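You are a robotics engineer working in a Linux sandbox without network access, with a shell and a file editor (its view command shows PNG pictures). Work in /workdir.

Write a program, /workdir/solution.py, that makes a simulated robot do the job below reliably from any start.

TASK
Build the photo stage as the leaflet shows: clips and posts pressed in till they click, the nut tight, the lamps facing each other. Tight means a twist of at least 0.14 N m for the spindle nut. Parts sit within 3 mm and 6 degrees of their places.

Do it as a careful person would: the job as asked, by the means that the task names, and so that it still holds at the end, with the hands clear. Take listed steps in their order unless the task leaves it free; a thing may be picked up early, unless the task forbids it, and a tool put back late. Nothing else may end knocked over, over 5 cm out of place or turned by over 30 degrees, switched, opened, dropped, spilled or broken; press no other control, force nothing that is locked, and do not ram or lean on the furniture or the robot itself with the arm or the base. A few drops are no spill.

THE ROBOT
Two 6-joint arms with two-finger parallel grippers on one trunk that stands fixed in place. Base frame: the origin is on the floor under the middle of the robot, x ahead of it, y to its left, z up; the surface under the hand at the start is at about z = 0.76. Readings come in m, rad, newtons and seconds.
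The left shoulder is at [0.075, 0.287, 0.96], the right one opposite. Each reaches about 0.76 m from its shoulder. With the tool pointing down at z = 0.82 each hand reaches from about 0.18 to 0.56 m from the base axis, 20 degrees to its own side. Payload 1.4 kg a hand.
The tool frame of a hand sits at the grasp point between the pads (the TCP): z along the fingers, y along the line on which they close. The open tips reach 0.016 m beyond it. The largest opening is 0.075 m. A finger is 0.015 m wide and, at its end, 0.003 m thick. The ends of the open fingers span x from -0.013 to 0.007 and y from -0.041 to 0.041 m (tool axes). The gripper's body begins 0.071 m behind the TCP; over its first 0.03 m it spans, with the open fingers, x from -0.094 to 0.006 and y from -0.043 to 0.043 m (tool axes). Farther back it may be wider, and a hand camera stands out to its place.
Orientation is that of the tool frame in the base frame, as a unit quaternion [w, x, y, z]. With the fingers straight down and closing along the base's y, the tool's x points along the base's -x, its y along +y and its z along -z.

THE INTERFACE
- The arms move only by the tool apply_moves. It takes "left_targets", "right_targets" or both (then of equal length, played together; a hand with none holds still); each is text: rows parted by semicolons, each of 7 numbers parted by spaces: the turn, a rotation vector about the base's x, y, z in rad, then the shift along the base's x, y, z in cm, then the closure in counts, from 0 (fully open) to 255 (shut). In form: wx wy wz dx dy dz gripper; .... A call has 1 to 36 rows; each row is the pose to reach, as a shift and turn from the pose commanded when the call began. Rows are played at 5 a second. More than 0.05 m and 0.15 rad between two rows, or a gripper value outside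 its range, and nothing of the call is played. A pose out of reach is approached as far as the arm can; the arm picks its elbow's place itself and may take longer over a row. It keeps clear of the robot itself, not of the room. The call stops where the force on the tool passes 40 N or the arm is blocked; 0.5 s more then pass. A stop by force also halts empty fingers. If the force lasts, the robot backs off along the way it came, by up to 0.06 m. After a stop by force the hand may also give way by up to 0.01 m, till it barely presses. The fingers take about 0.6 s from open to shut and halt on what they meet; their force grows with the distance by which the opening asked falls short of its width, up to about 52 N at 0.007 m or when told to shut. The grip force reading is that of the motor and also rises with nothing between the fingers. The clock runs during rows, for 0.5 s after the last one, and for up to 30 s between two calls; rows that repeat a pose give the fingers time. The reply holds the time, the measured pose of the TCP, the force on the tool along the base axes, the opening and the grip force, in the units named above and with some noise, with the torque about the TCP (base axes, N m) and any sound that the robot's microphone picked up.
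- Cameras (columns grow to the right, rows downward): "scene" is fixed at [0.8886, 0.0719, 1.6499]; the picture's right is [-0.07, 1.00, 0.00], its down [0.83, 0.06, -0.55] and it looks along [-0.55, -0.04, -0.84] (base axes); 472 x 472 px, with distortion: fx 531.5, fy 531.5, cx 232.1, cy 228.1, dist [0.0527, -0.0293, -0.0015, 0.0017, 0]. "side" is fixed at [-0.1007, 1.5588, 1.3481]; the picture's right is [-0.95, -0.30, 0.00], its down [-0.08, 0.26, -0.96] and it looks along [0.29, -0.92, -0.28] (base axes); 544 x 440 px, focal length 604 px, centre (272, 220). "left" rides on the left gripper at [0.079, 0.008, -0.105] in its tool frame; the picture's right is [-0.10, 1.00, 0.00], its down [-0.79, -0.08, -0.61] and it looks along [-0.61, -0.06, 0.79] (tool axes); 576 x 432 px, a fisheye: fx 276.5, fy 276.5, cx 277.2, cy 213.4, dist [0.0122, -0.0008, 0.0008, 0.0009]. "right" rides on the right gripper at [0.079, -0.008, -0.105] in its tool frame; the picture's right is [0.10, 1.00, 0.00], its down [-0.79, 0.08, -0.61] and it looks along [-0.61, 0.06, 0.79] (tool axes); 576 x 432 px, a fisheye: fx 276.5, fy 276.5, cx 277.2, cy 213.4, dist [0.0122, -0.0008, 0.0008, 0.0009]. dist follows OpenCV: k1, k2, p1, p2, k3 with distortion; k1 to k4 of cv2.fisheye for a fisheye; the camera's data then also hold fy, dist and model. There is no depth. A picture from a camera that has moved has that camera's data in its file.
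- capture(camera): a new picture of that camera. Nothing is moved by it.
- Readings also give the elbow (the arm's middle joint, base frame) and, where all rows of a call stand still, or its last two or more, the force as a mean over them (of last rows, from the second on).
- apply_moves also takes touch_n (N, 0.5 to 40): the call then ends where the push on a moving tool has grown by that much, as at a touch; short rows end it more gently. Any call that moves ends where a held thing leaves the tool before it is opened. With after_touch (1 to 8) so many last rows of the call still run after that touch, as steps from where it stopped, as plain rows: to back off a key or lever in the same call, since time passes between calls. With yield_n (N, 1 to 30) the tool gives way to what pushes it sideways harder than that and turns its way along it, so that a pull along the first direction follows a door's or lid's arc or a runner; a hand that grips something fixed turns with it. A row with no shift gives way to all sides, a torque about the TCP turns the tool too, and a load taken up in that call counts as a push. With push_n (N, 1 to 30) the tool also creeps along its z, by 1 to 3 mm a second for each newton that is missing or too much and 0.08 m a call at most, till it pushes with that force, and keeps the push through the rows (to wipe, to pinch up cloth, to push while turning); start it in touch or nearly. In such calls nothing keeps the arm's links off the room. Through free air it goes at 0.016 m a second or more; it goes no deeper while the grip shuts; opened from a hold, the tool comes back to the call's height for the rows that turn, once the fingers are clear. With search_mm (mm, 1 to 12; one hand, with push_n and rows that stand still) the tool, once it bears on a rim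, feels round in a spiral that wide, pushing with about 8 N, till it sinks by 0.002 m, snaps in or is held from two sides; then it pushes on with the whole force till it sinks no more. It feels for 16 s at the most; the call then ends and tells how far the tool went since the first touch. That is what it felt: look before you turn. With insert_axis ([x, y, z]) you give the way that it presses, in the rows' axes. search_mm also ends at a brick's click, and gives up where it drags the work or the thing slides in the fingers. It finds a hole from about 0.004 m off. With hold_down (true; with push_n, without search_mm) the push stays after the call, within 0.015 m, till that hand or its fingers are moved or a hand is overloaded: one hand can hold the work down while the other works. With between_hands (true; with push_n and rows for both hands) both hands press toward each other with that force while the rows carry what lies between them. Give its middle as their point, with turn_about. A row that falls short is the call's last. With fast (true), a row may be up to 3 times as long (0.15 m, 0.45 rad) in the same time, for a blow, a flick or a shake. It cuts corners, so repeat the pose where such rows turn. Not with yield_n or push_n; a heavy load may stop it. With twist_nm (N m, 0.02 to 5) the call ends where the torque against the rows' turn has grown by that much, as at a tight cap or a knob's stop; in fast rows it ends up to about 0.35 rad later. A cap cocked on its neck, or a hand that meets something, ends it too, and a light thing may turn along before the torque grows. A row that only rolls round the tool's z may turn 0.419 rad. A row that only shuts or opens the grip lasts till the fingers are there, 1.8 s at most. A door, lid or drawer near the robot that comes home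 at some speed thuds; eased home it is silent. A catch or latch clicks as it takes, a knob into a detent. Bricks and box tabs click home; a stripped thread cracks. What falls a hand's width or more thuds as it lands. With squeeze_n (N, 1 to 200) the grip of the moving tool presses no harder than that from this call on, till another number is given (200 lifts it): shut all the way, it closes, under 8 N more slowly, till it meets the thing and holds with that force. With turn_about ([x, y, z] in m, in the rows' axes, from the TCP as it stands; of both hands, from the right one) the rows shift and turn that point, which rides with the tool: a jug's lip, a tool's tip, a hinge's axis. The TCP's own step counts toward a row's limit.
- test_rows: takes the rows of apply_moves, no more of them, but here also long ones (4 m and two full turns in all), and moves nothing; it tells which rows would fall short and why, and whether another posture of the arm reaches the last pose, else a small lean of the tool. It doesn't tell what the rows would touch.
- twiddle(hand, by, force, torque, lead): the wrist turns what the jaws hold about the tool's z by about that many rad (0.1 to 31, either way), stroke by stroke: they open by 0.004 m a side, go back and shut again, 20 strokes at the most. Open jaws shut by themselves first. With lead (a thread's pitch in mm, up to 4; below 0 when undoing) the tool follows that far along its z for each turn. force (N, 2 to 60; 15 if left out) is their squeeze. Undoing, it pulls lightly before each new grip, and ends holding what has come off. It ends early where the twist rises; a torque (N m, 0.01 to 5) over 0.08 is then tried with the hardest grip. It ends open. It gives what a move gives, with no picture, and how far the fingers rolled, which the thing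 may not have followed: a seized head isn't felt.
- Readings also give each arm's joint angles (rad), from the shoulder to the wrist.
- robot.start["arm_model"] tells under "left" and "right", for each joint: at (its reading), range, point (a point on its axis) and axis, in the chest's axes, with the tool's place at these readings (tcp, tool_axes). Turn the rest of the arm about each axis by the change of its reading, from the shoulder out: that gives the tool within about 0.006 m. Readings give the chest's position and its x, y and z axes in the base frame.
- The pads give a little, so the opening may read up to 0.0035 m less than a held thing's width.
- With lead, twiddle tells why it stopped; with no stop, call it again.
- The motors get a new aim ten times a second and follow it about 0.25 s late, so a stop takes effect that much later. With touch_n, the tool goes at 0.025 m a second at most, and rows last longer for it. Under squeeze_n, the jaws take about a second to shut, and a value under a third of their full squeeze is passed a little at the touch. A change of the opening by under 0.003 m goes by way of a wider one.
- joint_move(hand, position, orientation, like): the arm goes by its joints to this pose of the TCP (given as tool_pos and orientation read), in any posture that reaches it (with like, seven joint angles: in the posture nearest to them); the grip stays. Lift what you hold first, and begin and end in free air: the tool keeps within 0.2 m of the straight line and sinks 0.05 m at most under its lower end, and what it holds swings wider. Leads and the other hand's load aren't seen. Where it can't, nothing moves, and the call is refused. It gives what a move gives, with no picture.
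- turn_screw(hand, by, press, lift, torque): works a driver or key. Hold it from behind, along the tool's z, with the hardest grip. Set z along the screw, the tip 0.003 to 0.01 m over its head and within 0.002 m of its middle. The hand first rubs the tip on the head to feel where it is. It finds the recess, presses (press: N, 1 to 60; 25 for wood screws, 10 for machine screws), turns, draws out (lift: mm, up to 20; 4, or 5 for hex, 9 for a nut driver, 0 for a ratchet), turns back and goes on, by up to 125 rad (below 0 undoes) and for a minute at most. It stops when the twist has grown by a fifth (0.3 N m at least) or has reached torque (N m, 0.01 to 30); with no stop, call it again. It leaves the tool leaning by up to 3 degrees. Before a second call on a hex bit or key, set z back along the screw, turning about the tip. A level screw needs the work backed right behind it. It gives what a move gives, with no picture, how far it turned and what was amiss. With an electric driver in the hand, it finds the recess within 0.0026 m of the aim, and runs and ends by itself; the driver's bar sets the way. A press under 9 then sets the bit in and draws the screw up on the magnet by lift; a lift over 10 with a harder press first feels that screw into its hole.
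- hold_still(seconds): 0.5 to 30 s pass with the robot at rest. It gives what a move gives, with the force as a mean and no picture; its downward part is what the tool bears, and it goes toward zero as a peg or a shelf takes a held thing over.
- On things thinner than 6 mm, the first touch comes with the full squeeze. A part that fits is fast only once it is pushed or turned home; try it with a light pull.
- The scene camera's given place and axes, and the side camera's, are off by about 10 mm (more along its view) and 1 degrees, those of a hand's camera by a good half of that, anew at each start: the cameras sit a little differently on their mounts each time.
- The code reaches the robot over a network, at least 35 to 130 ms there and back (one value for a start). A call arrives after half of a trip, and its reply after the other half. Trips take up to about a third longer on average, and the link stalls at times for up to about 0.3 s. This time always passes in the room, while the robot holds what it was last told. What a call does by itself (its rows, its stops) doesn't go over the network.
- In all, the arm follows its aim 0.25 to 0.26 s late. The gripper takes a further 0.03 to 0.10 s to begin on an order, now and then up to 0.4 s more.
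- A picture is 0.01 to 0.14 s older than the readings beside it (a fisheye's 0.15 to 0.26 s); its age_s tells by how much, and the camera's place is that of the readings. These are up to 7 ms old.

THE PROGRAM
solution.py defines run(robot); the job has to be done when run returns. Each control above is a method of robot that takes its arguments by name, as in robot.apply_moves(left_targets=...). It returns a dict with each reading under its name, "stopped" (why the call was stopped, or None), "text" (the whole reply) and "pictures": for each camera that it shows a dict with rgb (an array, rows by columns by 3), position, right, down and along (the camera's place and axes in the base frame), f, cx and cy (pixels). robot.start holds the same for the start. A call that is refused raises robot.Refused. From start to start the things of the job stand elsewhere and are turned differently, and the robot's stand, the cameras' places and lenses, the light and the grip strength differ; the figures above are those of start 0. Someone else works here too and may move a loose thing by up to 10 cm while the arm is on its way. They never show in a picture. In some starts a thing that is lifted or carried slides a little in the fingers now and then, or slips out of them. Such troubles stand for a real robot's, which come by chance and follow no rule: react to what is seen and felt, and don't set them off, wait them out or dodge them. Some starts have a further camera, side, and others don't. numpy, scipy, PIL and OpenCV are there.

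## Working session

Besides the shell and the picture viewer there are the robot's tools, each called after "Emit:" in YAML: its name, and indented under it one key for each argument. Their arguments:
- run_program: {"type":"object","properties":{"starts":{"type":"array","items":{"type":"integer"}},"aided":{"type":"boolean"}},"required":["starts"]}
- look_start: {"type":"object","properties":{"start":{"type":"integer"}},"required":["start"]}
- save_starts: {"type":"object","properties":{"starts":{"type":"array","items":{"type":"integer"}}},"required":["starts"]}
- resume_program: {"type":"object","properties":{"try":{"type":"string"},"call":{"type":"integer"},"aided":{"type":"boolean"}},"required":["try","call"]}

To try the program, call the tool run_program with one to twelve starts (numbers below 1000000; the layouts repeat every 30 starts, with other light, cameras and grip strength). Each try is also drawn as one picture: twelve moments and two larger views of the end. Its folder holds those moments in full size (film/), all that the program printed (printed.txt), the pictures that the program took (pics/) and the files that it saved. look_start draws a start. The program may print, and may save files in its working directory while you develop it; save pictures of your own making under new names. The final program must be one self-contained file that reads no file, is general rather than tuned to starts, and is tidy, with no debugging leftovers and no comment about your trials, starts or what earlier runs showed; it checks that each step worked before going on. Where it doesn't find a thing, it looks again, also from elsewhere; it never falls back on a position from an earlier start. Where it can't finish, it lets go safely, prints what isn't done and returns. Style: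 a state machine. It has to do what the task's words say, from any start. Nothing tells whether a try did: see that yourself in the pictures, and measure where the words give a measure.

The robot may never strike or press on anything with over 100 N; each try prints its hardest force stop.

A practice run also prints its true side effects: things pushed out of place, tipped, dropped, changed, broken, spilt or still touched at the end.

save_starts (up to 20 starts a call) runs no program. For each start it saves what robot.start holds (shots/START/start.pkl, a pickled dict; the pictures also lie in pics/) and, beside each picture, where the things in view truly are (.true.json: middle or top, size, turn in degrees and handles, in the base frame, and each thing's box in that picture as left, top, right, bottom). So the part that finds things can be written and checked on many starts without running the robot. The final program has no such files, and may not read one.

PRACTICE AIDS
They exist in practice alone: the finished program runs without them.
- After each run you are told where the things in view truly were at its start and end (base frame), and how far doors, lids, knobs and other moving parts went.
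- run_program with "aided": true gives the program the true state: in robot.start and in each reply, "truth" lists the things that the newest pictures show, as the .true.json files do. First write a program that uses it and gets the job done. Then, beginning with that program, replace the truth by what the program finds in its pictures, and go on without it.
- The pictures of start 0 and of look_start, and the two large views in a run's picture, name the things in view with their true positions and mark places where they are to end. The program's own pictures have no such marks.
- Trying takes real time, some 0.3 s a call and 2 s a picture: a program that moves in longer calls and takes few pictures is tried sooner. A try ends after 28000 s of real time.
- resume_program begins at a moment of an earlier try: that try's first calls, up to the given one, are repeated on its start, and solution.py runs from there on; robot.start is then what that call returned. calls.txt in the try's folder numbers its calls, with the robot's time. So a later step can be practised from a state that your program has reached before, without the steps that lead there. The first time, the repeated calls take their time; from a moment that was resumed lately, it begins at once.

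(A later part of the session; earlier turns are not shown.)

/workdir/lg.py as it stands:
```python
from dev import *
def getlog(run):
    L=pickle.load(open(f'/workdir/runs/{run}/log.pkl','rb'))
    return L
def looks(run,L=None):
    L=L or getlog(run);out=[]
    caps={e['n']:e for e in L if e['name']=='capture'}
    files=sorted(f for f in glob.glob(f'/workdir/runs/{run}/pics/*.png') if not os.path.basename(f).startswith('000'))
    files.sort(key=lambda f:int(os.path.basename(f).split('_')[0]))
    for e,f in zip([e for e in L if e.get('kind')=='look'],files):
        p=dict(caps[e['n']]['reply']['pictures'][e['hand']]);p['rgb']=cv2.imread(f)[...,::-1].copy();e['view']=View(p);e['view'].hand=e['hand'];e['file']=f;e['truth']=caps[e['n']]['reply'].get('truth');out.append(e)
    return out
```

```bash
cd /workdir; sed -n 1612,1684p runs/020_start68/trace.txt | cut -c1-260; ./py pp.py 020_start68 980 983 989 993 996 1009 2>&1 | tail -3; cat pp.py
```

```text
977 1868 == planning backdrop wall 3809 cpu 123 mem 245
977 1868 [977] plan ([0.5474 0.2122 0.794 ],backdrop,None) -> Plan(Opt(left 1.12 w3 z[ 0.829   0.0348 -0.5582] at [0.4716 0.505  0.7661]), seat, Opt(left 0.62 w3 z[ 0.0152 -0.8292 -0.5588] at [0.5474 0.2122 0.794 ])) 
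977 1868 == taking backdrop wall 3809 cpu 123 mem 245
977 1868   [977] peep_pose (left,backdrop,[0.5363 0.5025 0.9163]) -> [0.5363 0.5025 0.9163] 
977 1868   [977] way_to (left,[ 0.4842  0.412   1.8443 -0.1039 -0.3944 -0.3337],0.0232,True) -> ([-0.4477  0.4149  1.4375  0.9172  0.0981  0.4163],[-0.4305  0.412   1.445   0.9011  0.089   0.4025],[-0.4024  0.4074  1.4573  0.8748  0.0742  0.3798],[-0.3639  0.4
980 1875   look left pic 114
980 1875     match backdrop  q 1.00 n 270 s 1.02 [-0.6  0.3 -0.1] [ 1.   3.2 -1. ]
980 1875     match backdrop loose q 0.99 n 270 s 1.01 [-0.8  0.4 -0.1] [ 2.8  2.9 -1. ]
982 1878   [981] reach (left,[0.5371 0.5062 0.8705]) -> 0.03097 | off deg [ 1.3 -1.  89.9] mm [-75.4 295.7 -28.6] strain [ 0.    4.26  0.92 -0.37 -0.12  0.  ]
983 1880 [977] grip (backdrop,Opt(left 1.12 w3 z[ 0.829   0.0348 -0.5582] at [0.4716 0.505  0.7661])) RAISED Trouble('the left hand did not get the backdrop')
983 1880 TROUBLE the left hand did not get the backdrop
983 1880 == retreating backdrop wall 3827 cpu 123 mem 245
985 1883 == planning backdrop wall 3834 cpu 123 mem 245
985 1883 [985] plan ([0.5474 0.212  0.7941],backdrop,None) -> Plan(Opt(left 1.19 w3 z[ 0.7638  0.0299 -0.6448] at [0.4721 0.5078 0.7654]), seat, Opt(left 0.73 w3 z[ 0.014  -0.7662 -0.6425] at [0.5474 0.212  0.7941])) 
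985 1883 == taking backdrop wall 3834 cpu 123 mem 245
985 1883   [985] peep_pose (left,backdrop,[0.5373 0.5062 0.9158]) -> [0.5373 0.5062 0.9158] 
985 1883   [985] way_to (left,[ 0.4736  0.46    1.6987  0.1044 -0.3645 -0.3586],0.075,True) -> ([ 0.4926  0.3981  1.7683 -0.0079 -0.3858 -0.3409],[ 0.48    0.4393  1.7219  0.067  -0.3716 -0.3527],[ 0.4736  0.46    1.6987  0.1044 -0.3645 -0.3586]) 
989 1886   look left pic 115
989 1886     match backdrop  q 0.60 n 126 s 0.69 [-1.9 -0.9  1.7] [-1.2  2.3 -0.5]
989 1886     match backdrop loose q 0.60 n 122 s 0.69 [-1.6 -1.6  1.7] [-3.7  2.6 -0.5]
989 1886 [985] grip (backdrop,Opt(left 1.19 w3 z[ 0.7638  0.0299 -0.6448] at [0.4721 0.5078 0.7654])) -> False 
989 1886 == planning backdrop wall 3843 cpu 123 mem 245
989 1886 [989] plan ([0.5475 0.212  0.7941],backdrop,None) -> Plan(Opt(left 1.28 w3 z[ 0.833   0.0351 -0.5522] at [0.4714 0.5101 0.7652]), seat, Opt(left 0.62 w3 z[ 0.0151 -0.8291 -0.5589] at [0.5475 0.212  0.7941])) 
989 1886 == taking backdrop wall 3843 cpu 123 mem 245
989 1886   [989] peep_pose (left,backdrop,[0.5351 0.5138 0.9159]) -> [0.5351 0.5138 0.9159] 
989 1886   [989] way_to (left,[ 0.5119  0.4323  1.8254 -0.1007 -0.4251 -0.3021],0.0747,True) -> ([ 0.4767  0.4551  1.7149  0.0774 -0.3721 -0.3523],[ 0.4913  0.4456  1.7606  0.0036 -0.3941 -0.3315],[ 0.5059  0.4362  1.8064 -0.0702 -0.416  -0.3107],[ 0.5119  0.4
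993 1890   look left pic 116
993 1890     match backdrop  q 0.99 n 315 s 1.04 [-0.1  4.6 -1. ] [5.2 1.2 3.7]
993 1890     match backdrop loose q 0.99 n 313 s 1.04 [-0.1  4.6 -1. ] [4.3 1.1 3.8]
993 1890 [989] grip (backdrop,Opt(left 1.28 w3 z[ 0.833   0.0351 -0.5522] at [0.4714 0.5101 0.7652])) -> False 
993 1890 == planning backdrop wall 3852 cpu 124 mem 245
993 1890 [993] plan ([0.5472 0.2122 0.794 ],backdrop,None) -> Plan(Opt(left 1.10 w3 z[ 0.7188  0.0174 -0.695 ] at [0.4763 0.5113 0.7678]), seat, Opt(left 0.75 w3 z[ 0.0145 -0.7662 -0.6424] at [0.5472 0.2122 0.794 ])) 
993 1890 == taking backdrop wall 3852 cpu 124 mem 245
993 1890   [993] peep_pose (left,backdrop,[0.5485 0.514  0.9136]) -> [0.5485 0.514  0.9136] 
993 1890   [993] way_to (left,[ 0.4802  0.5514  1.5221  0.2581 -0.3585 -0.3503],0.075,True) -> ([ 0.5044  0.4321  1.8169 -0.0941 -0.4197 -0.2979],[ 0.5008  0.4495  1.7738 -0.0427 -0.4108 -0.3055],[ 0.4957  0.4747  1.7117  0.0316 -0.3979 -0.3166],[ 0.4901  0.50
996 1893   look left pic 117
996 1893     match backdrop  q 0.96 n 205 s 1.23 [-0.3 -0.4 -1.2] [-0.9  1.3 -0.5]
996 1893     match backdrop loose q 0.95 n 193 s 1.23 [-0.3 -1.9 -0.9] [-3.2  0.9 -1.2]
1002 1903   [997] reach (left,[0.5477 0.5141 0.8686]) -> 0.005198 | off deg [ 2.6  3.5 89.4] mm [-71.4 300.3 -26.4] strain [ 0.    1.56  0.09 -0.27 -0.05  0.  ]
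1004 1906   [1002] close_on (backdrop,left,Grasp) -> True width 2.1 of 3.0
1004 1906 [993] grip (backdrop,Opt(left 1.10 w3 z[ 0.7188  0.0174 -0.695 ] at [0.4763 0.5113 0.7678])) -> True 
1005 1908 == planning backdrop wall 3883 cpu 124 mem 245
1005 1908 [1005] plan ([0.5472 0.2122 0.794 ],backdrop,Grasp) -> Plan(Opt(left 0.00 w3 z[ 0.7187 -0.013  -0.6952] at [0.477  0.5032 0.8097]), seat, Opt(left 0.83 w3 z[ 0.0144 -0.7622 -0.6471] at [0.5472 0.2122 0.794 ])) 
1005 1908 == seating backdrop wall 3884 cpu 124 mem 245
1005 1908   [1005] way_to (left,[-0.1198  0.899   0.6959  1.313  -0.8993 -1.3903],0.002,True) -> ([ 0.4741  0.555   1.5033  0.294  -0.3907 -0.3422],[ 0.4571  0.5649  1.4801  0.3233 -0.4053 -0.3723],[ 0.4294  0.5809  1.4424  0.3708 -0.4291 -0.4212],[ 0.3921  0.
1009 1916     look left pic 118
1009 1916       match backdrop  q 0.44 n 65 s 0.76 [-2.8 -0.   0. ] [ 0.  -4.9 -2.7]
1009 1916       match backdrop loose q 0.25 n 34 s 0.37 [ 0.2 -0.   0. ] [ 0.   0.3 -1.1]
1009 1916       match backdrop loose q 0.26 n 56 s 0.34 [-3.  -1.3 -1. ] [ 3.2 -5.7 -4.6]
1009 1916       match backdrop loose q 0.22 n 59 s 0.40 [-0.7 -1.3 -1.5] [ 3.6 -1.4  0.4]
1009 1916       match backdrop loose q 0.25 n 53 s 0.21 [9.2 0.1 0.6] [-1.5 18.3  8.8]
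1009 1916       match backdrop loose q 0.00 n 0 s 0.00 [-10.5   0.8  -2.4] [  2.9 -25.2 -14.4]
1009 1916       match backdrop loose q 0.00 n 0 s 0.00 [ 2.5  0.8 -0.5] [1.9 2.1 7.2]
1009 1916       match backdrop loose q 0.77 n 195 s 0.95 [ 1.4 -2.1 -0.2] [ 1.   5.2 -3.5]
1009 1916       match backdrop  q 0.73 n 149 s 0.87 [ 0.4 -2.  -0. ] [ 0.7  3.8 -5.8]
1009 1916       match backdrop loose q 0.00 n 0 s 0.00 [ 0.4 -0.3 -0.1] [ 1.7 -0.2  1.1]
1009 1916       match base  q 0.00 n 0 s 0.00 [0. 0. 0.] [0. 0. 0.]
1009 1916       match base loose q 0.00 n 0 s 0.00 [0. 0. 0.] [0. 0. 0.]
1009 1916       match clip  q 0.00 n 0 s 0.00 [0. 0. 0.] [0. 0. 0.]
1009 1916       match clip  q 0.00 n 0 s 0.00 [0. 0. 0.] [0. 0. 0.]
1009 1916   [1007] sight (backdrop,(left)) RAISED Trouble('the backdrop has swung round in the fingers')
1009 1916 [1005] insert (backdrop) RAISED Trouble('the backdrop has swung round in the fingers')
1009 1916 TROUBLE the backdrop has swung round in the fingers
1009 1916 == retreating backdrop wall 3899 cpu 124 mem 245
1009 1916 == planning backdrop wall 3899 cpu 124 mem 245
1009 1916 [1009] plan ([0.5472 0.2122 0.794 ],backdrop,Grasp) -> Plan(Opt(left 0.00 w3 z[ 0.0317 -0.7641 -0.6443] at [0.5486 0.2683 0.9245]), aside, None) 
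1009 1916 == setting_aside backdrop wall 3899 cpu 124 mem 245
1010 1918   [1009] push (left,(0,0,0),2,0.012) -> True | off deg [44.4 -1.   0.7] mm [ -3.3  56.1 109. ] strain [0. 0. 0. 0. 0. 0.]
1011 1919   [1010] push (left,(0,0,0),2,0.012) -> True | off deg [44.5 -0.6  0.6] mm [-6.4 56.6 96.3] strain [0. 0. 0. 0. 0. 0.]
1012 1921   [1011] push (left,(0,0,0),2,0.012) -> True | off deg [44.5 -1.3  1.1] mm [-6.9 55.9 95.5] strain [0.   0.   0.15 0.   0.   0.  ]
1015 1925 [1009] set_aside (backdrop) -> None 
1015 1925 == planning backdrop wall 3914 cpu 125 mem 245
1015 1925 == seeking backdrop wall 3914 cpu 125 mem 245
"""pp.py run n... : whole pictures at or after these calls"""
from lg import *
run=sys.argv[1]; V=looks(run); ims=[]
for n in map(int,sys.argv[2:]):
    e=next(e for e in V if e['n']>=n); ims.append(('%d %s'%(e['n'],e['hand']),(((e['view'].rgb/255.)**.7)*255).astype(np.uint8)))
save('pp',ims,min(len(ims),3) if len(ims)!=4 else 2,576,432)
```

View /workdir/v/pp.png

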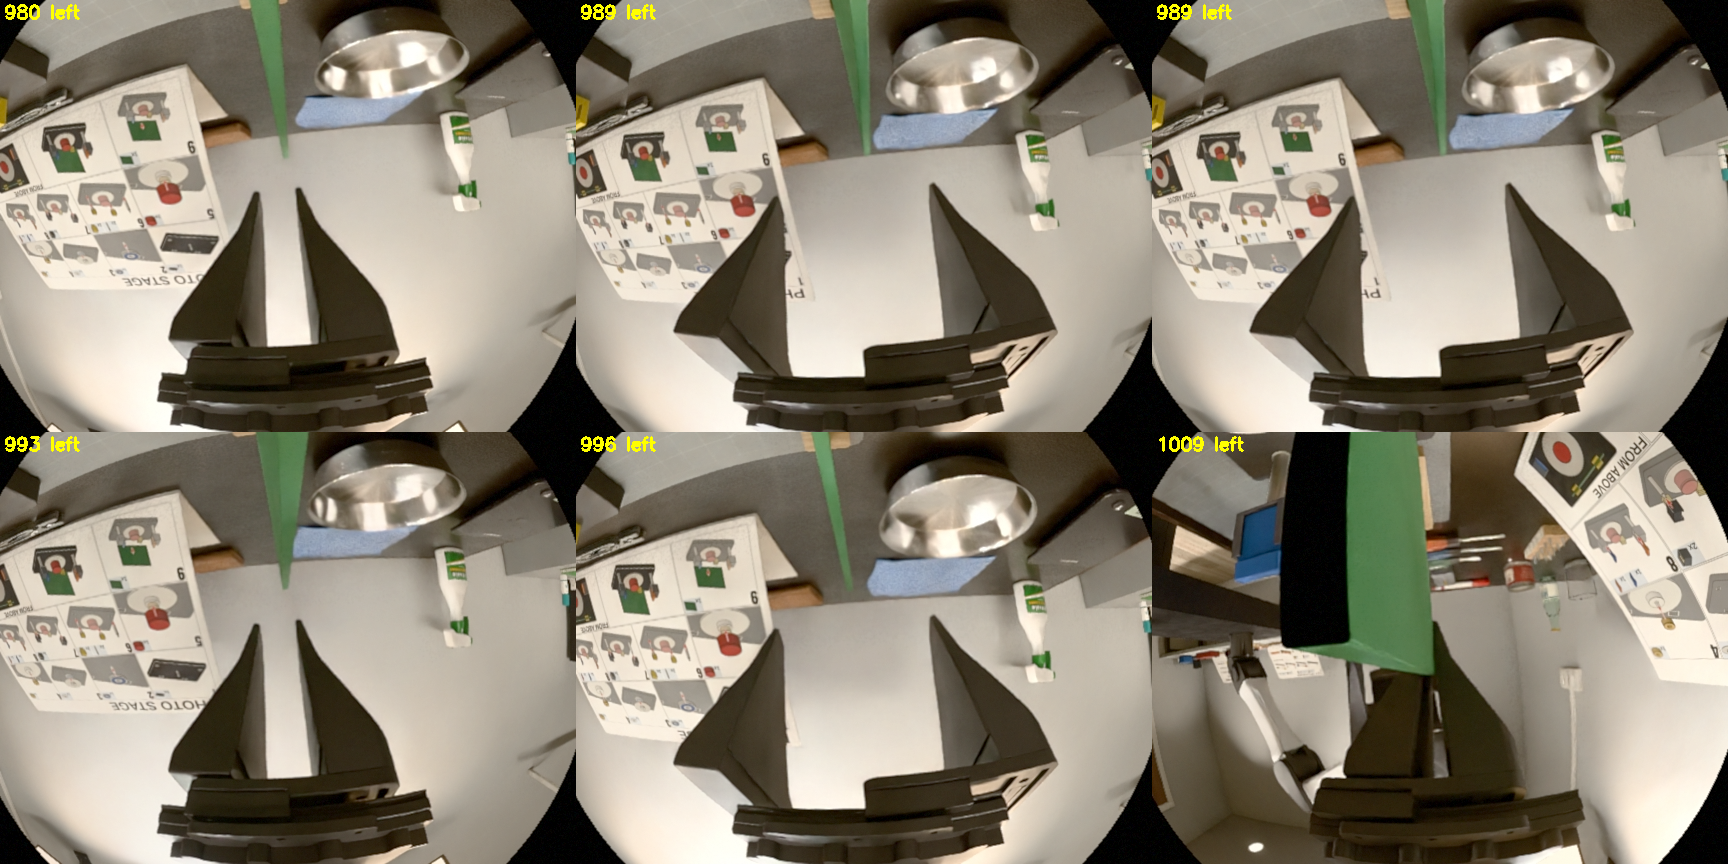

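```bash
cd /workdir; cat src/plan.py src/seats.py; grep -n "backdrop" -A4 src/parts.py; grep -n "'board'" -A12 src/parts.py | head -40
```

```text
# ---------------------------------------------------------------- choosing grasps

SIDE_GAP = 0.007
LIFT, SHOVE = 0.045, 0.04
# with the elbow's angle under this, the arm can be set less and less finely
BENT = 1.15
# what it costs to put a part down and take it anew; a grasp that costs over 1 is shaky, and may be worth that
DETOUR = 0.8
Option = collections.namedtuple('Option', 'cost hand grasp pose')
Plan = collections.namedtuple('Plan', 'take way then')


class Grasp:
    """A pose of the tool on a part, the point between the pads, and the part's width there.
    A flat grasp reaches down to what the part lies on; a rough one only serves to shift it."""

    def __init__(self, T, point, width, cost=0.0, flat=False, rough=False):
        self.T, self.point, self.width, self.cost, self.flat, self.rough = T, point, width, cost, flat, rough
        self.opening = width and min(OPENING, width + 2 * SIDE_GAP - 0.004 * rough)

    def turned(self, turn):
        return Grasp(turn @ self.T, apply(turn, self.point), self.width, self.cost, self.flat, self.rough)


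def hand_gap(hand, T, width, P):
    """How far some points are from a hand at the pose T."""
    P = apply(inv(T), P)
    return min(s.depth(P).min() for s in finger_solids(round(width * 1000)))


def hand_points(hand, T, width):
    balls = hand_balls(hand, round(width * 1000))
    return apply(T, balls[balls[:, 3] == 0, :3])


@functools.lru_cache(None)
def grasps_of(name):
    kind, grasps = KINDS[name], []
    for hold in kind.holds:
        frame = {'x': rz(np.pi / 2), 'y': np.eye(3), 'z': rx(np.pi / 2)}[hold.axis]
        flips = (0, np.pi) if len(kind.turns) == 1 or hold.axis == 'z' else (0,)
        for lean, flip in itertools.product(np.radians(np.arange(-180, 180, 6) + 2), flips):
            R = frame @ rz(flip) @ ry(-lean) @ DOWN
            T = pose(R, hold.point - hold.depth * R[:, 2])
            if hold.floor is not None:
                if abs(lean) > 0.85:
                    continue
                T[2, 3] += hold.floor - apply(T, [(-0.006, 0, 0.016), (0.0063, 0, 0.016)])[:, 2].min()
            P = hand_points('left', T, hold.width + 0.002)
            palm = finger_solids(0)[2].depth(apply(inv(T), kind.skin)).min()
            if palm > 0.01 and min(s.depth(P).min() for s in kind.solids if s.thick) > 0:
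                grasps.append(Grasp(T, apply(T, hold.depth * UP), hold.width, hold.cost, hold.floor is not None))
    return grasps


def rough_grasps(kind, P):
    """Grasps from all sides on a part that lies at P, whichever way its faces look."""
    points, grasps = apply(P, kind.skin), []
    for heading, sunk in itertools.product(np.radians(np.arange(0, 360, 8)), (0.017, 0.011, 0.007)):
        level = max(points[:, 2].max() - sunk, points[:, 2].min() + 0.003) + 0.002
        upper = points[points[:, 2] > level - 0.01] @ rz(heading)
        point, width = np.r_[(rz(heading) @ (upper.max(0) + upper.min(0)) / 2)[:2], level], np.ptp(upper[:, 1])
        across = np.abs(rz(heading)[:, 1] @ P[:3, :3])
        skew = np.arccos(min(max(across.max(), kind.round * np.hypot(*across[:2])), 1))
        grasps += [Grasp(inv(P) @ backed(tool_pose(point, heading, lean), 0.012), apply(inv(P), point), width,
                         2 * skew + 60 * (0.017 - sunk), rough=True)
                   for lean in np.radians([-20, 0, 15, 27, 35, 39, 43, 47, 51]) if width < OPENING - 0.006]
    return grasps


def pokes_of(kind):
    """Poses in which the fingertips press on a part's top: shut, or one on each side of a clip's slot."""
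    pokes, top = [], kind.skin[:, 2].max() * UP
    frames = [(np.eye(3), 0.0)] if kind.round else [(np.eye(3), 0.011), (rz(np.pi / 2), 0.0)]
    for (frame, width), lean in itertools.product(frames, np.radians(np.arange(-16, 50, 6))):
        R = frame @ ry(-lean) @ DOWN
        tip = np.array([np.clip(-R[2, 0] / 0.17, -1, 1) * 0.006, 0, 0.016])
        pokes.append(Grasp(pose(R, top - R @ tip), top, width))
    return pokes


def shoves(kind, P, way):
    """Poses from which the shut fingertips, leaning far out, shove a part that lies at P along a level way."""
    points, middle, grasps = apply(P, kind.skin), apply(P, kind.middle), []
    behind = middle + way * (((points - middle) @ way).min() - 0.004)
    for heading, lean, roll, sunk in itertools.product(range(-70, 71, 10), range(44, 65, 4),
                                                       (-105, -90, -75, -60, 60, 75, 90, 105), (0.005, 0.007)):
        R = tool_pose(middle, *np.radians([heading, lean]))[:3, :3] @ rz(np.radians(roll))
        tips = hand_points('left', pose(R), 0.0)
        lowest = tips[:, 2].min()
        blade = tips[tips[:, 2] < lowest + sunk]
        T = pose(R, np.r_[(behind - blade[(blade @ way).argmax()])[:2], points[:, 2].max() - sunk - lowest])
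        grasps.append(Grasp(inv(P) @ T, apply(inv(P), behind), 0.0, abs(R[:, 2] @ way) - 100 * sunk + 0.7))
    return grasps


def hands_gap(giver, A, a, taker, B, b):
    """The gap between two hands with these poses and openings."""
    if balls_gap(*(moved(T, balls[balls[:, 3] > 0]) for T, balls in
                   ((A, hand_balls(giver, 0)), (B, hand_balls(taker, 0))))) < 0.006:
        return 0.0
    return min(hand_gap(giver, A, a, hand_points(taker, B, b)), hand_gap(taker, B, b, hand_points(giver, A, a)))


def backed(T, d):
    return T @ pose(None, -d * UP)


class Planner:
    """Finds how to bring a thing to a pose: straight, by way of the board, or from hand to hand.
    A whim above zero shakes up the costs, so that other grasps get their turn."""

    def __init__(self, world, thing, board, whim=0):
        self.world, self.thing, self.board, self.kind = world, thing, board, thing.kind
        self.whim, self.chance = min(0.4 * whim, 1.0), np.random.default_rng(whim)
        self.rooms = {hand: Room(world, hand, but=[thing], other=False) for hand in HANDS}
        self.held, self.easy = thing.parent in HANDS, whim > 1
        self.stances = {}

    def effort(self, hand, grasp, P, rise, slack):
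        T = P @ grasp.T
        if T[2, 2] > 0.2:
            return np.inf
        q = self.world.joints_for(hand, T, False)
        least = leeway(q)
        if least >= slack:
            least = min(least, 0.03 + leeway(self.world.joints_for(hand, shifted(T, rise * UP), False)))
        return np.inf if least < slack else 4 * max(0, 0.25 - least) + 1.2 * max(0, BENT - q[2]) + (1 + T[2, 2])

    def squeeze(self, hand, grasp, P, rise, need):
        """A cost for how little room an open hand has on its way down to a grasp."""
        least = 0.008
        for h in (0.006 if self.held and grasp.flat else 0.0025, 0.02, rise):
            T = shifted(P @ grasp.T, h * UP)
            gap_here = self.rooms[hand].clearance(self.world.joints_for(hand, T, False), grasp.opening, T, 0.008)
            if gap_here < need:
                return np.inf
            least = min(least, gap_here + 0.004 * (grasp.flat and h < 0.01))
        return 100 * (0.008 - least)

    def best(self, hand, grasp, goals, rise, bound=np.inf, easy=False):
        """The cheapest of some (cost, pose) goals for one grasp, or None."""
        slack, need = (0.0, 0.0005) if easy or self.easy else (0.03, 0.002)
        found = None
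        efforts = [(cost + self.effort(hand, grasp, P, rise, slack), i) for i, (cost, P) in enumerate(goals)]
        for cost, i in sorted(efforts):
            if cost >= bound:
                break
            cost += self.squeeze(hand, grasp, goals[i][1], rise, need)
            if cost < bound:
                bound, found = cost, Option(cost, hand, grasp, goals[i][1])
        return found

    def options(self, goals, rise, grasps=None):
        """All grasps that serve at one of the goals, the cheapest first."""
        found = [self.best(hand, grasp, goals, rise) for hand in HANDS for grasp in grasps or grasps_of(self.thing.name)]
        found = [o._replace(cost=o.cost + o.grasp.cost + self.whim * self.chance.uniform(0, 2)) for o in found if o]
        return sorted(found, key=lambda o: o.cost)

    def alike(self, P, cost=0.0):
        return [(cost, P @ turn) for turn in self.kind.turns]

    def straight(self, starts, goals, rise, suits=None):
        """The cheapest pair of a start and one of the goals with the same grasp, or None."""
        bound, found = np.inf, None
        for start in starts:
            if start.cost >= bound:
                continue
            some = goals if suits is None else [goal for goal in goals if suits(start, goal[1])]
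            end = self.best(start.hand, start.grasp, some, rise, bound - start.cost, self.held)
            if end:
                bound, found = start.cost + end.cost, (start, end)
        return found

    def spots(self, count=5):
        """Free places on the board, within reach of both hands where that can be."""
        B, size = self.world.pose(self.board), self.kind.size
        room = self.rooms['left']
        places = apply(B, [(x, y, 0) for x in np.arange(-0.135, 0.14, 0.015) for y in np.arange(-0.29, 0.3, 0.015)])
        inside = (np.abs(apply(inv(B), places)[:, :2]) < np.array([0.155, 0.315]) - size).all(1)
        free = np.min([s.depth(apply(into, places + 0.005 * UP)) for s, into in room.solids
                       if s is not self.board.solids[0]], axis=0) - size
        far = np.max([np.abs(np.linalg.norm((places - shoulder(h))[:, :2], axis=1) - 0.36) for h in HANDS], axis=0)
        costs = 6 * far + 25 * np.maximum(0.04 - free, 0) + self.whim * self.chance.uniform(0, 1, len(far))
        costs[~inside | (free < 0.008)] = np.inf
        chosen = []
        for i in np.argsort(costs):
            if costs[i] < np.inf and len(chosen) < count and all(np.linalg.norm(places[i] - p) > 0.05 for p in chosen):
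                chosen.append(places[i])
        return chosen

    def layings(self, rest):
        """Poses in which the thing could be put down in one way of lying."""
        upright = abs(rest[2, 2]) > 0.9
        yaws = np.arange(0, 2 * np.pi / (len(self.kind.turns) if upright else 1) - 0.01, np.pi / 9)
        return [pose(rz(yaw), spot) @ rest for spot in self.spots() for yaw in yaws]

    def stops(self, rest, ends):
        """Where the thing could be put down so that one of the ending grasps can take it from there."""
        goals = []
        for P in self.layings(rest):
            bound = np.inf
            for end in ends[:30]:
                again = self.best(end.hand, end.grasp, self.alike(P), LIFT, bound - end.cost)
                bound = end.cost + again.cost if again else bound
            goals += self.alike(P, bound) if bound < np.inf else []
        return goals

    def handy(self, rest):
        """Places to put the thing down at where no end is in sight yet, with costs left to chance."""
        rng = np.random.default_rng(int(1e6 * abs(self.world.pose(self.thing)[0, 3])))
        return [goal for P in self.layings(rest) for goal in self.alike(P, rng.uniform(0, 2) - rest[2, 2])]

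    def meeting(self, start, taker, grasp):
        """Where in the air the thing could be while both hands hold it."""
        giver, world = start.hand, self.world
        if giver not in self.stances:
            rng, self.stances[giver] = np.random.default_rng(0), []
            for _ in range(2500):
                T = tool_pose(rng.uniform((0.3, -0.1, 0.95), (0.48, 0.1, 1.1)),
                              -SIDE[giver] * rng.uniform(-0.6, 2.2), rng.uniform(-0.3, 1.9))
                T[:3, :3] = T[:3, :3] @ rz(rng.uniform(-1.8, 1.8))
                qs = [world.joints_for(giver, backed(T, d), False) for d in (0, 0.04)]
                if min(map(leeway, qs)) > 0.12:
                    self.stances[giver].append((min(map(leeway, qs)), qs[0], T))
        found, across = [], inv(start.grasp.T) @ grasp.T
        for least, q, T in self.stances[giver]:
            other = world.joints_for(taker, T @ across, False)
            if leeway(other) > 0.1:
                least = min(least, leeway(other), leeway(world.joints_for(taker, backed(T @ across, 0.05), False)))
                found += [(min(least, 0.35) - 0.3 * T[2, 3], len(found), q, T, other)] if least > 0.1 else []
        for _, _, q, T, other in sorted(found, reverse=True)[:25]:
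            room, P = self.rooms[giver], T @ inv(start.grasp.T)
            mine, theirs = room.balls(giver, q, T, 0.02), room.balls(taker, other, T @ across, 0.02)
            if (min(arms_gap(mine[-12:], theirs), arms_gap(theirs[-12:], mine)) > 0.02
                    and apply(P, self.kind.skin)[:, 2].min() > 0.92 and room.clearance(q, 0.02, T) > 0.025
                    and self.rooms[taker].clearance(other, 0.02, T @ across) > 0.025):
                return P
        return None

    def through_air(self, starts, ends):
        need = 0.002 if self.held else 0.004
        pairs = []
        for start, turn in itertools.product(starts, self.kind.turns[::2 if self.kind.round else 1]):
            for end in ends:
                along = start.grasp.T[:3, 2] @ turn[:3, :3] @ end.grasp.T[:3, 2]
                if end.hand != start.hand and along < 0.35:
                    pairs.append((start.cost + end.cost + max(along, -0.4), len(pairs), start, end, turn))
        searches = 0
        for _, _, start, end, turn in sorted(pairs)[:6000]:
            a, b = start.grasp, end.grasp.turned(turn)
            if all(hands_gap(start.hand, backed(a.T, da), wa, end.hand, backed(b.T, db), wb) > need for da, wa, db, wb in
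                   ((0, a.width, 0, b.opening), (0, a.opening, 0, b.width), (0, a.width, 0.012, b.opening),
                    (0.012, a.opening, 0, b.width))):
                P, searches = self.meeting(start, end.hand, b), searches + 1
                if P is not None:
                    return start, Option(end.cost, end.hand, b, P)
                if searches > 120:
                    break
        return None

    def nearer(self):
        """How to shove a thing that lies out of reach along a free way towards an arm, or None."""
        now, found = self.world.pose(self.thing), []
        skin, room = apply(now, self.kind.skin), self.rooms['left']
        for turn in np.radians(np.arange(75, 286, 15)):
            way = rz(turn)[:, 0]
            swept = np.concatenate([skin + s * SHOVE * way + 0.003 * UP for s in (0.5, 1, 1.2)])
            gain = np.subtract(*(min(np.linalg.norm(now[:3, 3] + d * way - shoulder(h)) for h in HANDS) for d in (0, SHOVE)))
            if gain > 0.3 * SHOVE and min(solid.depth(apply(into, swept)).min() for solid, into in room.solids) > 0.002:
                starts = self.options([(1 - gain / SHOVE, now)], LIFT, shoves(self.kind, now, way))
                found.append(self.straight(starts, [(0.0, shifted(now, SHOVE * way))], LIFT))
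        return min(filter(None, found), key=lambda pair: pair[0].cost + pair[1].cost, default=None)

    def starts(self, grasp=None):
        now = self.world.pose(self.thing)
        return [Option(0.0, self.thing.parent, grasp, now)] if self.held else self.options(self.alike(now), LIFT)

    def direct(self, starts, goal, step):
        """The grasp and the turn with which the thing goes straight to its seat; a nut needs room to turn on."""
        def spins(start, P):
            return all(leeway(self.world.joints_for(start.hand, P @ pose(rz(-a)) @ start.grasp.T, False)) > 0.08
                       for a in (0.5, 1.0, 1.5))

        return self.straight([start for start in starts if not start.grasp.rough], self.alike(goal), step.rise,
                             spins if step.fix == 'screw' else None)

    def plan(self, goal, step, grasp=None):
        """The next grasp and what to do with it; grasp is the present one where the thing is held."""
        now, starts = self.world.pose(self.thing), self.starts(grasp)
        direct = self.direct(starts, goal, step)
        bound = direct[1].cost + max(direct[0].grasp.cost - 1, 0) - DETOUR if direct else np.inf
        ends = [end for end in self.options(self.alike(goal), step.rise) if end.cost < bound] if bound > 0 else []
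        rests = sorted(self.kind.rests, key=lambda rest: (rest[2, 2] < 0.9, -rest[2, :3] @ now[2, :3]))[:2]
        for rest in rests:
            found = starts and ends and self.straight(starts, self.stops(rest, ends), LIFT)
            if found:
                return Plan(found[0], 'board', found[1])
        if direct:
            return Plan(direct[0], 'seat', direct[1])
        if not ends:
            raise Trouble('the place of the %s is out of reach' % step.title)
        if rests and not self.held:
            starts = starts + self.options([(1.0, now)], LIFT, rough_grasps(self.kind, now))
        if rests and (not self.held or grasp.rough):
            lying = min((rest @ turn for rest in self.kind.rests for turn in self.kind.turns),
                        key=lambda rest: -rest[2, :3] @ now[2, :3])
            found = self.straight(starts[:20], self.stops(lying, ends) or self.handy(lying), LIFT)
            if found:
                return Plan(found[0], 'board', found[1])
        firm = [start for start in starts if not start.grasp.rough]
        found = self.through_air(firm, ends)
        if found:
            return Plan(found[0], 'air', found[1])
        found = self.straight(firm[:12], [goal for rest in self.kind.rests for goal in self.handy(rest)], LIFT)
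        if found:
            return Plan(found[0], 'board', found[1])
        if self.held or starts and rests:
            return Plan(starts[0], 'aside', None)
        found = self.thing.parent is None and rests and self.nearer()
        if found:
            return Plan(found[0], 'shove', found[1])
        raise Trouble('no way to bring the %s to its place' % step.title)


# ---------------------------------------------------------------- the job, as the leaflet shows it

class Step:
    """A part and its seat: the step whose part carries it (else the base), its pose there (mm, degrees),
    how far it slides in, from how high over that it is lined up, how it is made fast, and what is to be seen beside it."""

    def __init__(self, title, name, host, point, yaw, entry, hover=14, fix=None, marks=()):
        self.title, self.name, self.host, self.fix, self.marks = title, name, host, fix, marks
        self.seat = self.turned = pose(rz(np.radians(yaw)), np.array(point) / 1000)
        self.entry, self.hover, self.rise = entry / 1000, hover / 1000, (entry + hover + 10) / 1000
        self.thing, self.done, self.troubles, self.moves, self.rightings = None, False, 0, 0, 0

    @property
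    def place(self):
        """The pose of the seated part; a round one counts as not turned."""
        return self.seat if KINDS[self.name].round else self.turned


def leaflet_steps():
    ring = Step('bearing ring', 'ring', None, SPINDLE + (0,), 0, 36.6)
    platter = Step('platter', 'platter', None, SPINDLE + (10,), 0, 26.6)
    nut = Step('spindle nut', 'nut', None, SPINDLE + (27,), 0, 7.5, 16, fix='screw', marks=[platter])
    plinth = Step('plinth', 'plinth', None, SPINDLE + (15,), 0, 12, 24, marks=[platter])
    clips = [Step(side + ' clip', 'clip', None, at + (-11,), 90, 11, fix='click') for side, at in zip(HANDS, CLIP_SOCKETS)]
    posts = [Step(side + ' post', 'post', None, at + (-13,), 0, 13, fix='click') for side, at in zip(HANDS, POST_SOCKETS)]
    lamps = [Step(side + ' lamp', 'lamp', post, (0, 0, 73.3), -90 * SIDE[side], 11.7, marks=[post])
             for side, post in zip(HANDS, posts)]
    filters = [Step(name + ' filter', name, lamp, (13.6, 0, 2.9), 0, 33.1, marks=[lamp])
               for name, lamp in zip(('orange', 'blue'), lamps)]
    backdrop = Step('backdrop', 'backdrop', None, (CLIP_SOCKETS[0][0], 0, 5.8), 90, 17.2, marks=clips)
    return [ring, platter, nut, plinth] + clips + posts + lamps + filters + [backdrop]
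162:    'backdrop': Kind([box('green', (-85, 85), (-1.5, 1.5), (0, 120))], 2,
163-                     [Hold((x, 0, 103), 'y', 3, 4, cost=abs(x) / 100) for x in (0, -35, 35, -68, 68)]),
164-}
52:    return [box('board', (-160, 160), (-320, 320), (-6, 0)), box('wood', (8, 62), (-293, -165), (0, 14)),
53-            box('wood', (90, 134), (-308, -150), (0, 16)), box('wood', (-35, 145), (279, 307), (0, 16)),
54-            Hull('white', leaflet)]
55-
56-
57-def clip_solids():
58-    jaws = [prism('yellow', [(1.84 * s, 16.8), (10 * s, 16.8), (10 * s, 34), (3.7 * s, 34), (1.84 * s, 28)], (-12, 12))
59-            for s in (-1, 1)]
60-    return [box('yellow', (-12, 12), (-10, 10), (11, 16.8)), box('yellow', (-8, 8), (-5, 5), (0, 11))] + jaws
61-
62-
63-def lamp_solids():
64-    solids = [box('slate', (-18, 11), (-23, 23), (0, 36)), box('slate', (11, 18), (-23, 23), (0, 2.9)),
--
140:    'board': Kind(board_solids()),
141-    'ring': Kind([Disc('steel', 26, 0, 10), Disc('blue', 21.2, 10, 10.03), Disc('white', 12.1, 10, 10.06),
142-                  Disc('black', 4.9, 10, 10.09)], 24, [Hold((0, 0, 0), 'y', 52, 12.5, 0.3)], [UPRIGHT]),
143-    'platter': Kind([Disc('white', 60, 0, 5), Disc('white', 18, 5, 17), Disc('black', 4.45, 17, 17.05)], 24,
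144-                    [Hold((0, 0, 0), 'y', 36, 12, 5.3)], [UPRIGHT]),
145-    'nut': Kind([Disc('brass', 13, 0, 12), Disc('bore', 4.5, 12, 12.05)], 24, [Hold((0, 0, 0), 'y', 26, 12, 0.3)],
146-                [UPRIGHT]),
147-    'plinth': Kind([Disc('red', 27, 0, 33), Disc('black', 18.4, -0.05, 0)], 24, [Hold((0, 0, 20), 'y', 54, 7)],
148-                   [UPRIGHT, ON_HEAD]),
149-    'post': Kind([Disc('steel', *size) for size in ((6.8, 13.3, 73.3), (4.9, 1.3, 13.3), (3.8, 0, 1.3), (3.9, 73.3, 84.7))], 24,
150-                 [Hold((0, 0, 50), 'y', 14, 6), Hold((0, 0, 65), 'y', 14, 7, cost=0.2),
151-                  Hold((0, 0, 35), 'y', 14, 7, cost=0.1), Hold((0, 0, 43), 'y', 14, 14, cost=1.0)], [ON_FACE], trust=0.25),
152-    'clip': Kind(clip_solids(), 2,
```

```bash
cd /workdir; grep -n "def hand_balls" -A28 src/room.py; grep -h "plan (.*backdrop,None" runs/01[5-9]*/trace.txt runs/020*/trace.txt | sed 's/.*-> //' | cut -c1-200 | head -70
```

```text
12:def hand_balls(hand, width):
13-    """Balls (x, y, z, radius) that fill a hand, in its tool frame; the width is in mm."""
14-    balls = []
15-    for z in (16, 12, 8, 3, -3, -10, -18, -27, -37, -48, -60, -70):
16-        back, thick = max(-6 - (16 - z) * 0.885, -80), np.interp(z, (-70, -44, -14, 16), (27, 21, 8.5, 2.8))
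17-        for x in np.linspace(back, 6.3, int((6.3 - back) / (6 + (16 - z) / 11)) + 1):
18-            balls += [(x, s * (width / 2 + y), z, 0) for s in (-1, 1) for y in (0, thick)]
19-    balls += [(-83, s * (width / 2 + 9), -62, 15) for s in (-1, 1)]
20-    balls += [(x, y, -81, 12.5) for x in np.linspace(-85, -3, 6) for y in np.linspace(-37, 37, 6)]
21-    balls += [(-44, 0, z, 35) for z in (-110, -138, -166)] + [(x, 0, -116, 10) for x in range(-5, 75, 15)]
22-    balls.append((86, 8 * SIDE[hand], -114, 22))
23-    return np.array(balls) / 1000
24-
25-
26-def moved(T, balls):
27-    return np.c_[apply(T, balls[:, :3]), balls[:, 3]]
28-
29-
30-def balls_gap(A, B):
31-    return (cdist(A[:, :3], B[:, :3]) - A[:, 3:] - B[:, 3]).min()
32-
33-
34-def arms_gap(A, B):
35-    """The gap between the balls of two arms; the robot keeps a wide berth round its links, the last twelve balls."""
36-    gaps = cdist(A[:, :3], B[:, :3]) - A[:, 3:] - B[:, 3]
37-    return min(gaps.min(), min(gaps[-12:].min(), gaps[:, -12:].min()) - 0.042)
38-
39-
40-def arm_balls(hand, q):
Plan(Opt(left 0.10 w3 z[ 0.4318  0.0325 -0.9014] at [0.429  0.4541 0.7662]), seat, Opt(left 0.10 w3 z[ 0.0043 -0.4386 -0.8987] at [0.5054 0.1607 0.794 ])) 
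Plan(Opt(left 0.10 w3 z[ 0.435   0.0201 -0.9002] at [0.3953 0.3384 0.7655]), seat, Opt(left 0.13 w3 z[-0.0082 -0.4383 -0.8988] at [0.4622 0.0417 0.794 ])) 
Plan(Opt(left 0.21 w3 z[ 0.6109  0.0185 -0.7915] at [0.445  0.3925 0.7656]), seat, Opt(left 0.30 w3 z[-0.0087 -0.616  -0.7877] at [0.5138 0.0969 0.7939])) 
Plan(Opt(left 0.21 w3 z[ 0.6127  0.0092 -0.7903] at [0.44   0.3353 0.7653]), seat, Opt(left 0.37 w3 z[-0.0137 -0.6156 -0.7879] at [0.5044 0.0388 0.7941])) 
Plan(Opt(left 0.06 w3 z[ 0.3389  0.0359 -0.9402] at [0.4242 0.5059 0.7662]), seat, Opt(left 0.09 w3 z[ 0.0087 -0.3426 -0.9394] at [0.5025 0.2139 0.794 ])) 
Plan(Opt(left 0.10 w3 z[ 0.4352  0.0474 -0.8991] at [0.4235 0.3926 0.7659]), seat, Opt(left 0.16 w3 z[-0.0012 -0.4386 -0.8987] at [0.493  0.0984 0.7939])) 
Plan(Opt(left 0.28 w3 z[ 0.6965  0.0074 -0.7175] at [0.4453 0.3384 0.7655]), seat, Opt(left 0.36 w3 z[-0.0168 -0.6946 -0.7192] at [0.5093 0.0414 0.794 ])) 
Plan(Opt(left 0.21 w3 z[ 0.6145  0.0308 -0.7883] at [0.4423 0.448  0.7662]), seat, Opt(left 0.21 w3 z[ 0.0059 -0.6158 -0.7879] at [0.5157 0.1552 0.7943])) 
Plan(Opt(left 0.28 w3 z[ 0.6931  0.0159 -0.7206] at [0.4533 0.3903 0.7661]), seat, Opt(left 0.32 w3 z[-0.0106 -0.6951 -0.7188] at [0.5194 0.094  0.7939])) 
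Plan(Opt(left 0.28 w3 z[ 0.6921  0.0206 -0.7215] at [0.4302 0.2908 0.7657]), seat, Opt(left 0.35 w3 z[-0.006  -0.6948 -0.7192] at [ 0.499  -0.0049  0.794 ])) 
Plan(Opt(left 0.79 w3 z[ 0.8266  0.0058 -0.5627] at [0.4908 0.4371 0.7656]), seat, Opt(left 1.17 w3 z[-0.0097 -0.8291 -0.559 ] at [0.5591 0.1429 0.794 ])) 
Plan(Opt(left 0.21 w3 z[ 0.6114  0.0163 -0.7911] at [0.438  0.3377 0.7653]), seat, Opt(left 0.37 w3 z[-0.0147 -0.6155 -0.788 ] at [0.5034 0.0397 0.7939])) 
Plan(Opt(left 0.14 w3 z[ 0.5175  0.0236 -0.8554] at [0.438  0.444  0.7658]), seat, Opt(left 0.17 w3 z[ 0.0012 -0.5297 -0.8482] at [0.5108 0.1522 0.794 ])) 
Plan(Opt(left 0.15 w3 z[ 0.522   0.0382 -0.8521] at [0.4266 0.351  0.766 ]), seat, Opt(left 0.26 w3 z[ 0.0076 -0.5299 -0.848 ] at [0.501  0.0578 0.7939])) 
Plan(Opt(left 0.35 w3 z[ 0.761   0.0275 -0.6482] at [0.4723 0.3984 0.766 ]), seat, Opt(left 0.52 w3 z[ 0.0087 -0.766  -0.6428] at [0.5467 0.1038 0.7941])) 
Plan(Opt(left 0.44 w3 z[ 0.8271  0.0322 -0.5612] at [0.4845 0.3523 0.7653]), seat, Opt(left 0.75 w3 z[ 0.0107 -0.8289 -0.5593] at [0.5606 0.0587 0.7937])) 
Plan(Opt(left 1.53 w3 z[ 0.9839  0.0185 -0.1776] at [0.5308 0.3498 0.7658]), seat, Opt(left 2.12 w3 z[-0.0074 -0.9848 -0.1737] at [0.5963 0.0765 0.794 ])) 
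Plan(Opt(left 0.78 w3 z[ 0.8244  0.0036 -0.566 ] at [0.4885 0.4399 0.7657]), seat, Opt(left 1.16 w3 z[-0.0116 -0.8287 -0.5596] at [0.5564 0.1455 0.794 ])) 
Plan(Opt(left 0.43 w3 z[ 0.8242  0.0064 -0.5662] at [0.4816 0.3401 0.7655]), seat, Opt(left 0.80 w3 z[-0.0129 -0.8292 -0.5587] at [0.5495 0.0445 0.7939])) 
Plan(Opt(left 0.21 w3 z[ 0.612   0.0226 -0.7906] at [0.4436 0.3922 0.766 ]), seat, Opt(left 0.24 w3 z[-0.0094 -0.6157 -0.7879] at [0.5102 0.096  0.794 ])) 
Plan(Opt(left 0.97 w3 z[ 0.9254  0.0088 -0.3788] at [0.4982 0.2923 0.7654]), seat, Opt(left 0.75 w3 z[-0.0036 -0.9272 -0.3745] at [ 0.5682 -0.0018  0.794 ])) 
Plan(Opt(left 0.28 w3 z[ 0.6919  0.0274 -0.7214] at [0.4804 0.2993 0.7656]), seat, Opt(left 0.40 w3 z[ 0.2392 -0.652  -0.7195] at [0.5651 0.0193 0.7941])) 
Plan(Opt(left 1.12 w3 z[ 0.829   0.0348 -0.5582] at [0.4716 0.505  0.7661]), seat, Opt(left 0.62 w3 z[ 0.0152 -0.8292 -0.5588] at [0.5474 0.2122 0.794 ])) 
Plan(Opt(left 1.19 w3 z[ 0.7638  0.0299 -0.6448] at [0.4721 0.5078 0.7654]), seat, Opt(left 0.73 w3 z[ 0.014  -0.7662 -0.6425] at [0.5474 0.212  0.7941])) 
Plan(Opt(left 1.28 w3 z[ 0.833   0.0351 -0.5522] at [0.4714 0.5101 0.7652]), seat, Opt(left 0.62 w3 z[ 0.0151 -0.8291 -0.5589] at [0.5475 0.212  0.7941])) 
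Plan(Opt(left 1.10 w3 z[ 0.7188  0.0174 -0.695 ] at [0.4763 0.5113 0.7678]), seat, Opt(left 0.75 w3 z[ 0.0145 -0.7662 -0.6424] at [0.5472 0.2122 0.794 ])) 
Plan(Opt(left 0.79 w3 z[ 0.826  -0.0077 -0.5635] at [0.4967 0.4315 0.7663]), seat, Opt(left 1.64 w3 z[-0.0272 -0.8287 -0.559 ] at [0.5588 0.1355 0.7942])) 
Plan(Opt(left 0.10 w3 z[ 0.4319  0.0245 -0.9016] at [0.4248 0.3902 0.7652]), seat, Opt(left 0.18 w3 z[-0.004  -0.4389 -0.8985] at [0.4938 0.0957 0.794 ])) 
Plan(Opt(left 1.17 w3 z[ 0.6961 -0.6601 -0.2825] at [0.7589 0.2301 0.7664]), air, Opt(right 0.36 w3 z[ 0.6463  0.6919 -0.3219] at [ 0.5403 -0.0447  0.9321])) 
Plan(Opt(left 0.10 w3 z[ 0.432   0.027  -0.9015] at [0.4319 0.4937 0.7659]), seat, Opt(left 0.27 w3 z[-0.0005 -0.4385 -0.8987] at [0.5029 0.199  0.7938])) 
Plan(Opt(left 0.08 w3 z[ 0.0035 -0.3759 -0.9267] at [0.5034 0.197  0.7939]), seat, Opt(left 0.07 w3 z[-0.0005 -0.3748 -0.9271] at [0.5026 0.1995 0.7939])) 
Plan(Opt(left 0.79 w3 z[ 0.828   0.0094 -0.5607] at [0.4881 0.44   0.7661]), seat, Opt(left 1.01 w3 z[-0.0041 -0.8291 -0.5591] at [0.5564 0.1453 0.7939])) 
Plan(Opt(right 1.18 w3 z[ 0.0128  0.9845 -0.1748] at [0.5565 0.1418 0.7932]), seat, Opt(right 0.83 w3 z[ 0.0099  0.9849 -0.173 ] at [0.5557 0.1442 0.7941])) 
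```

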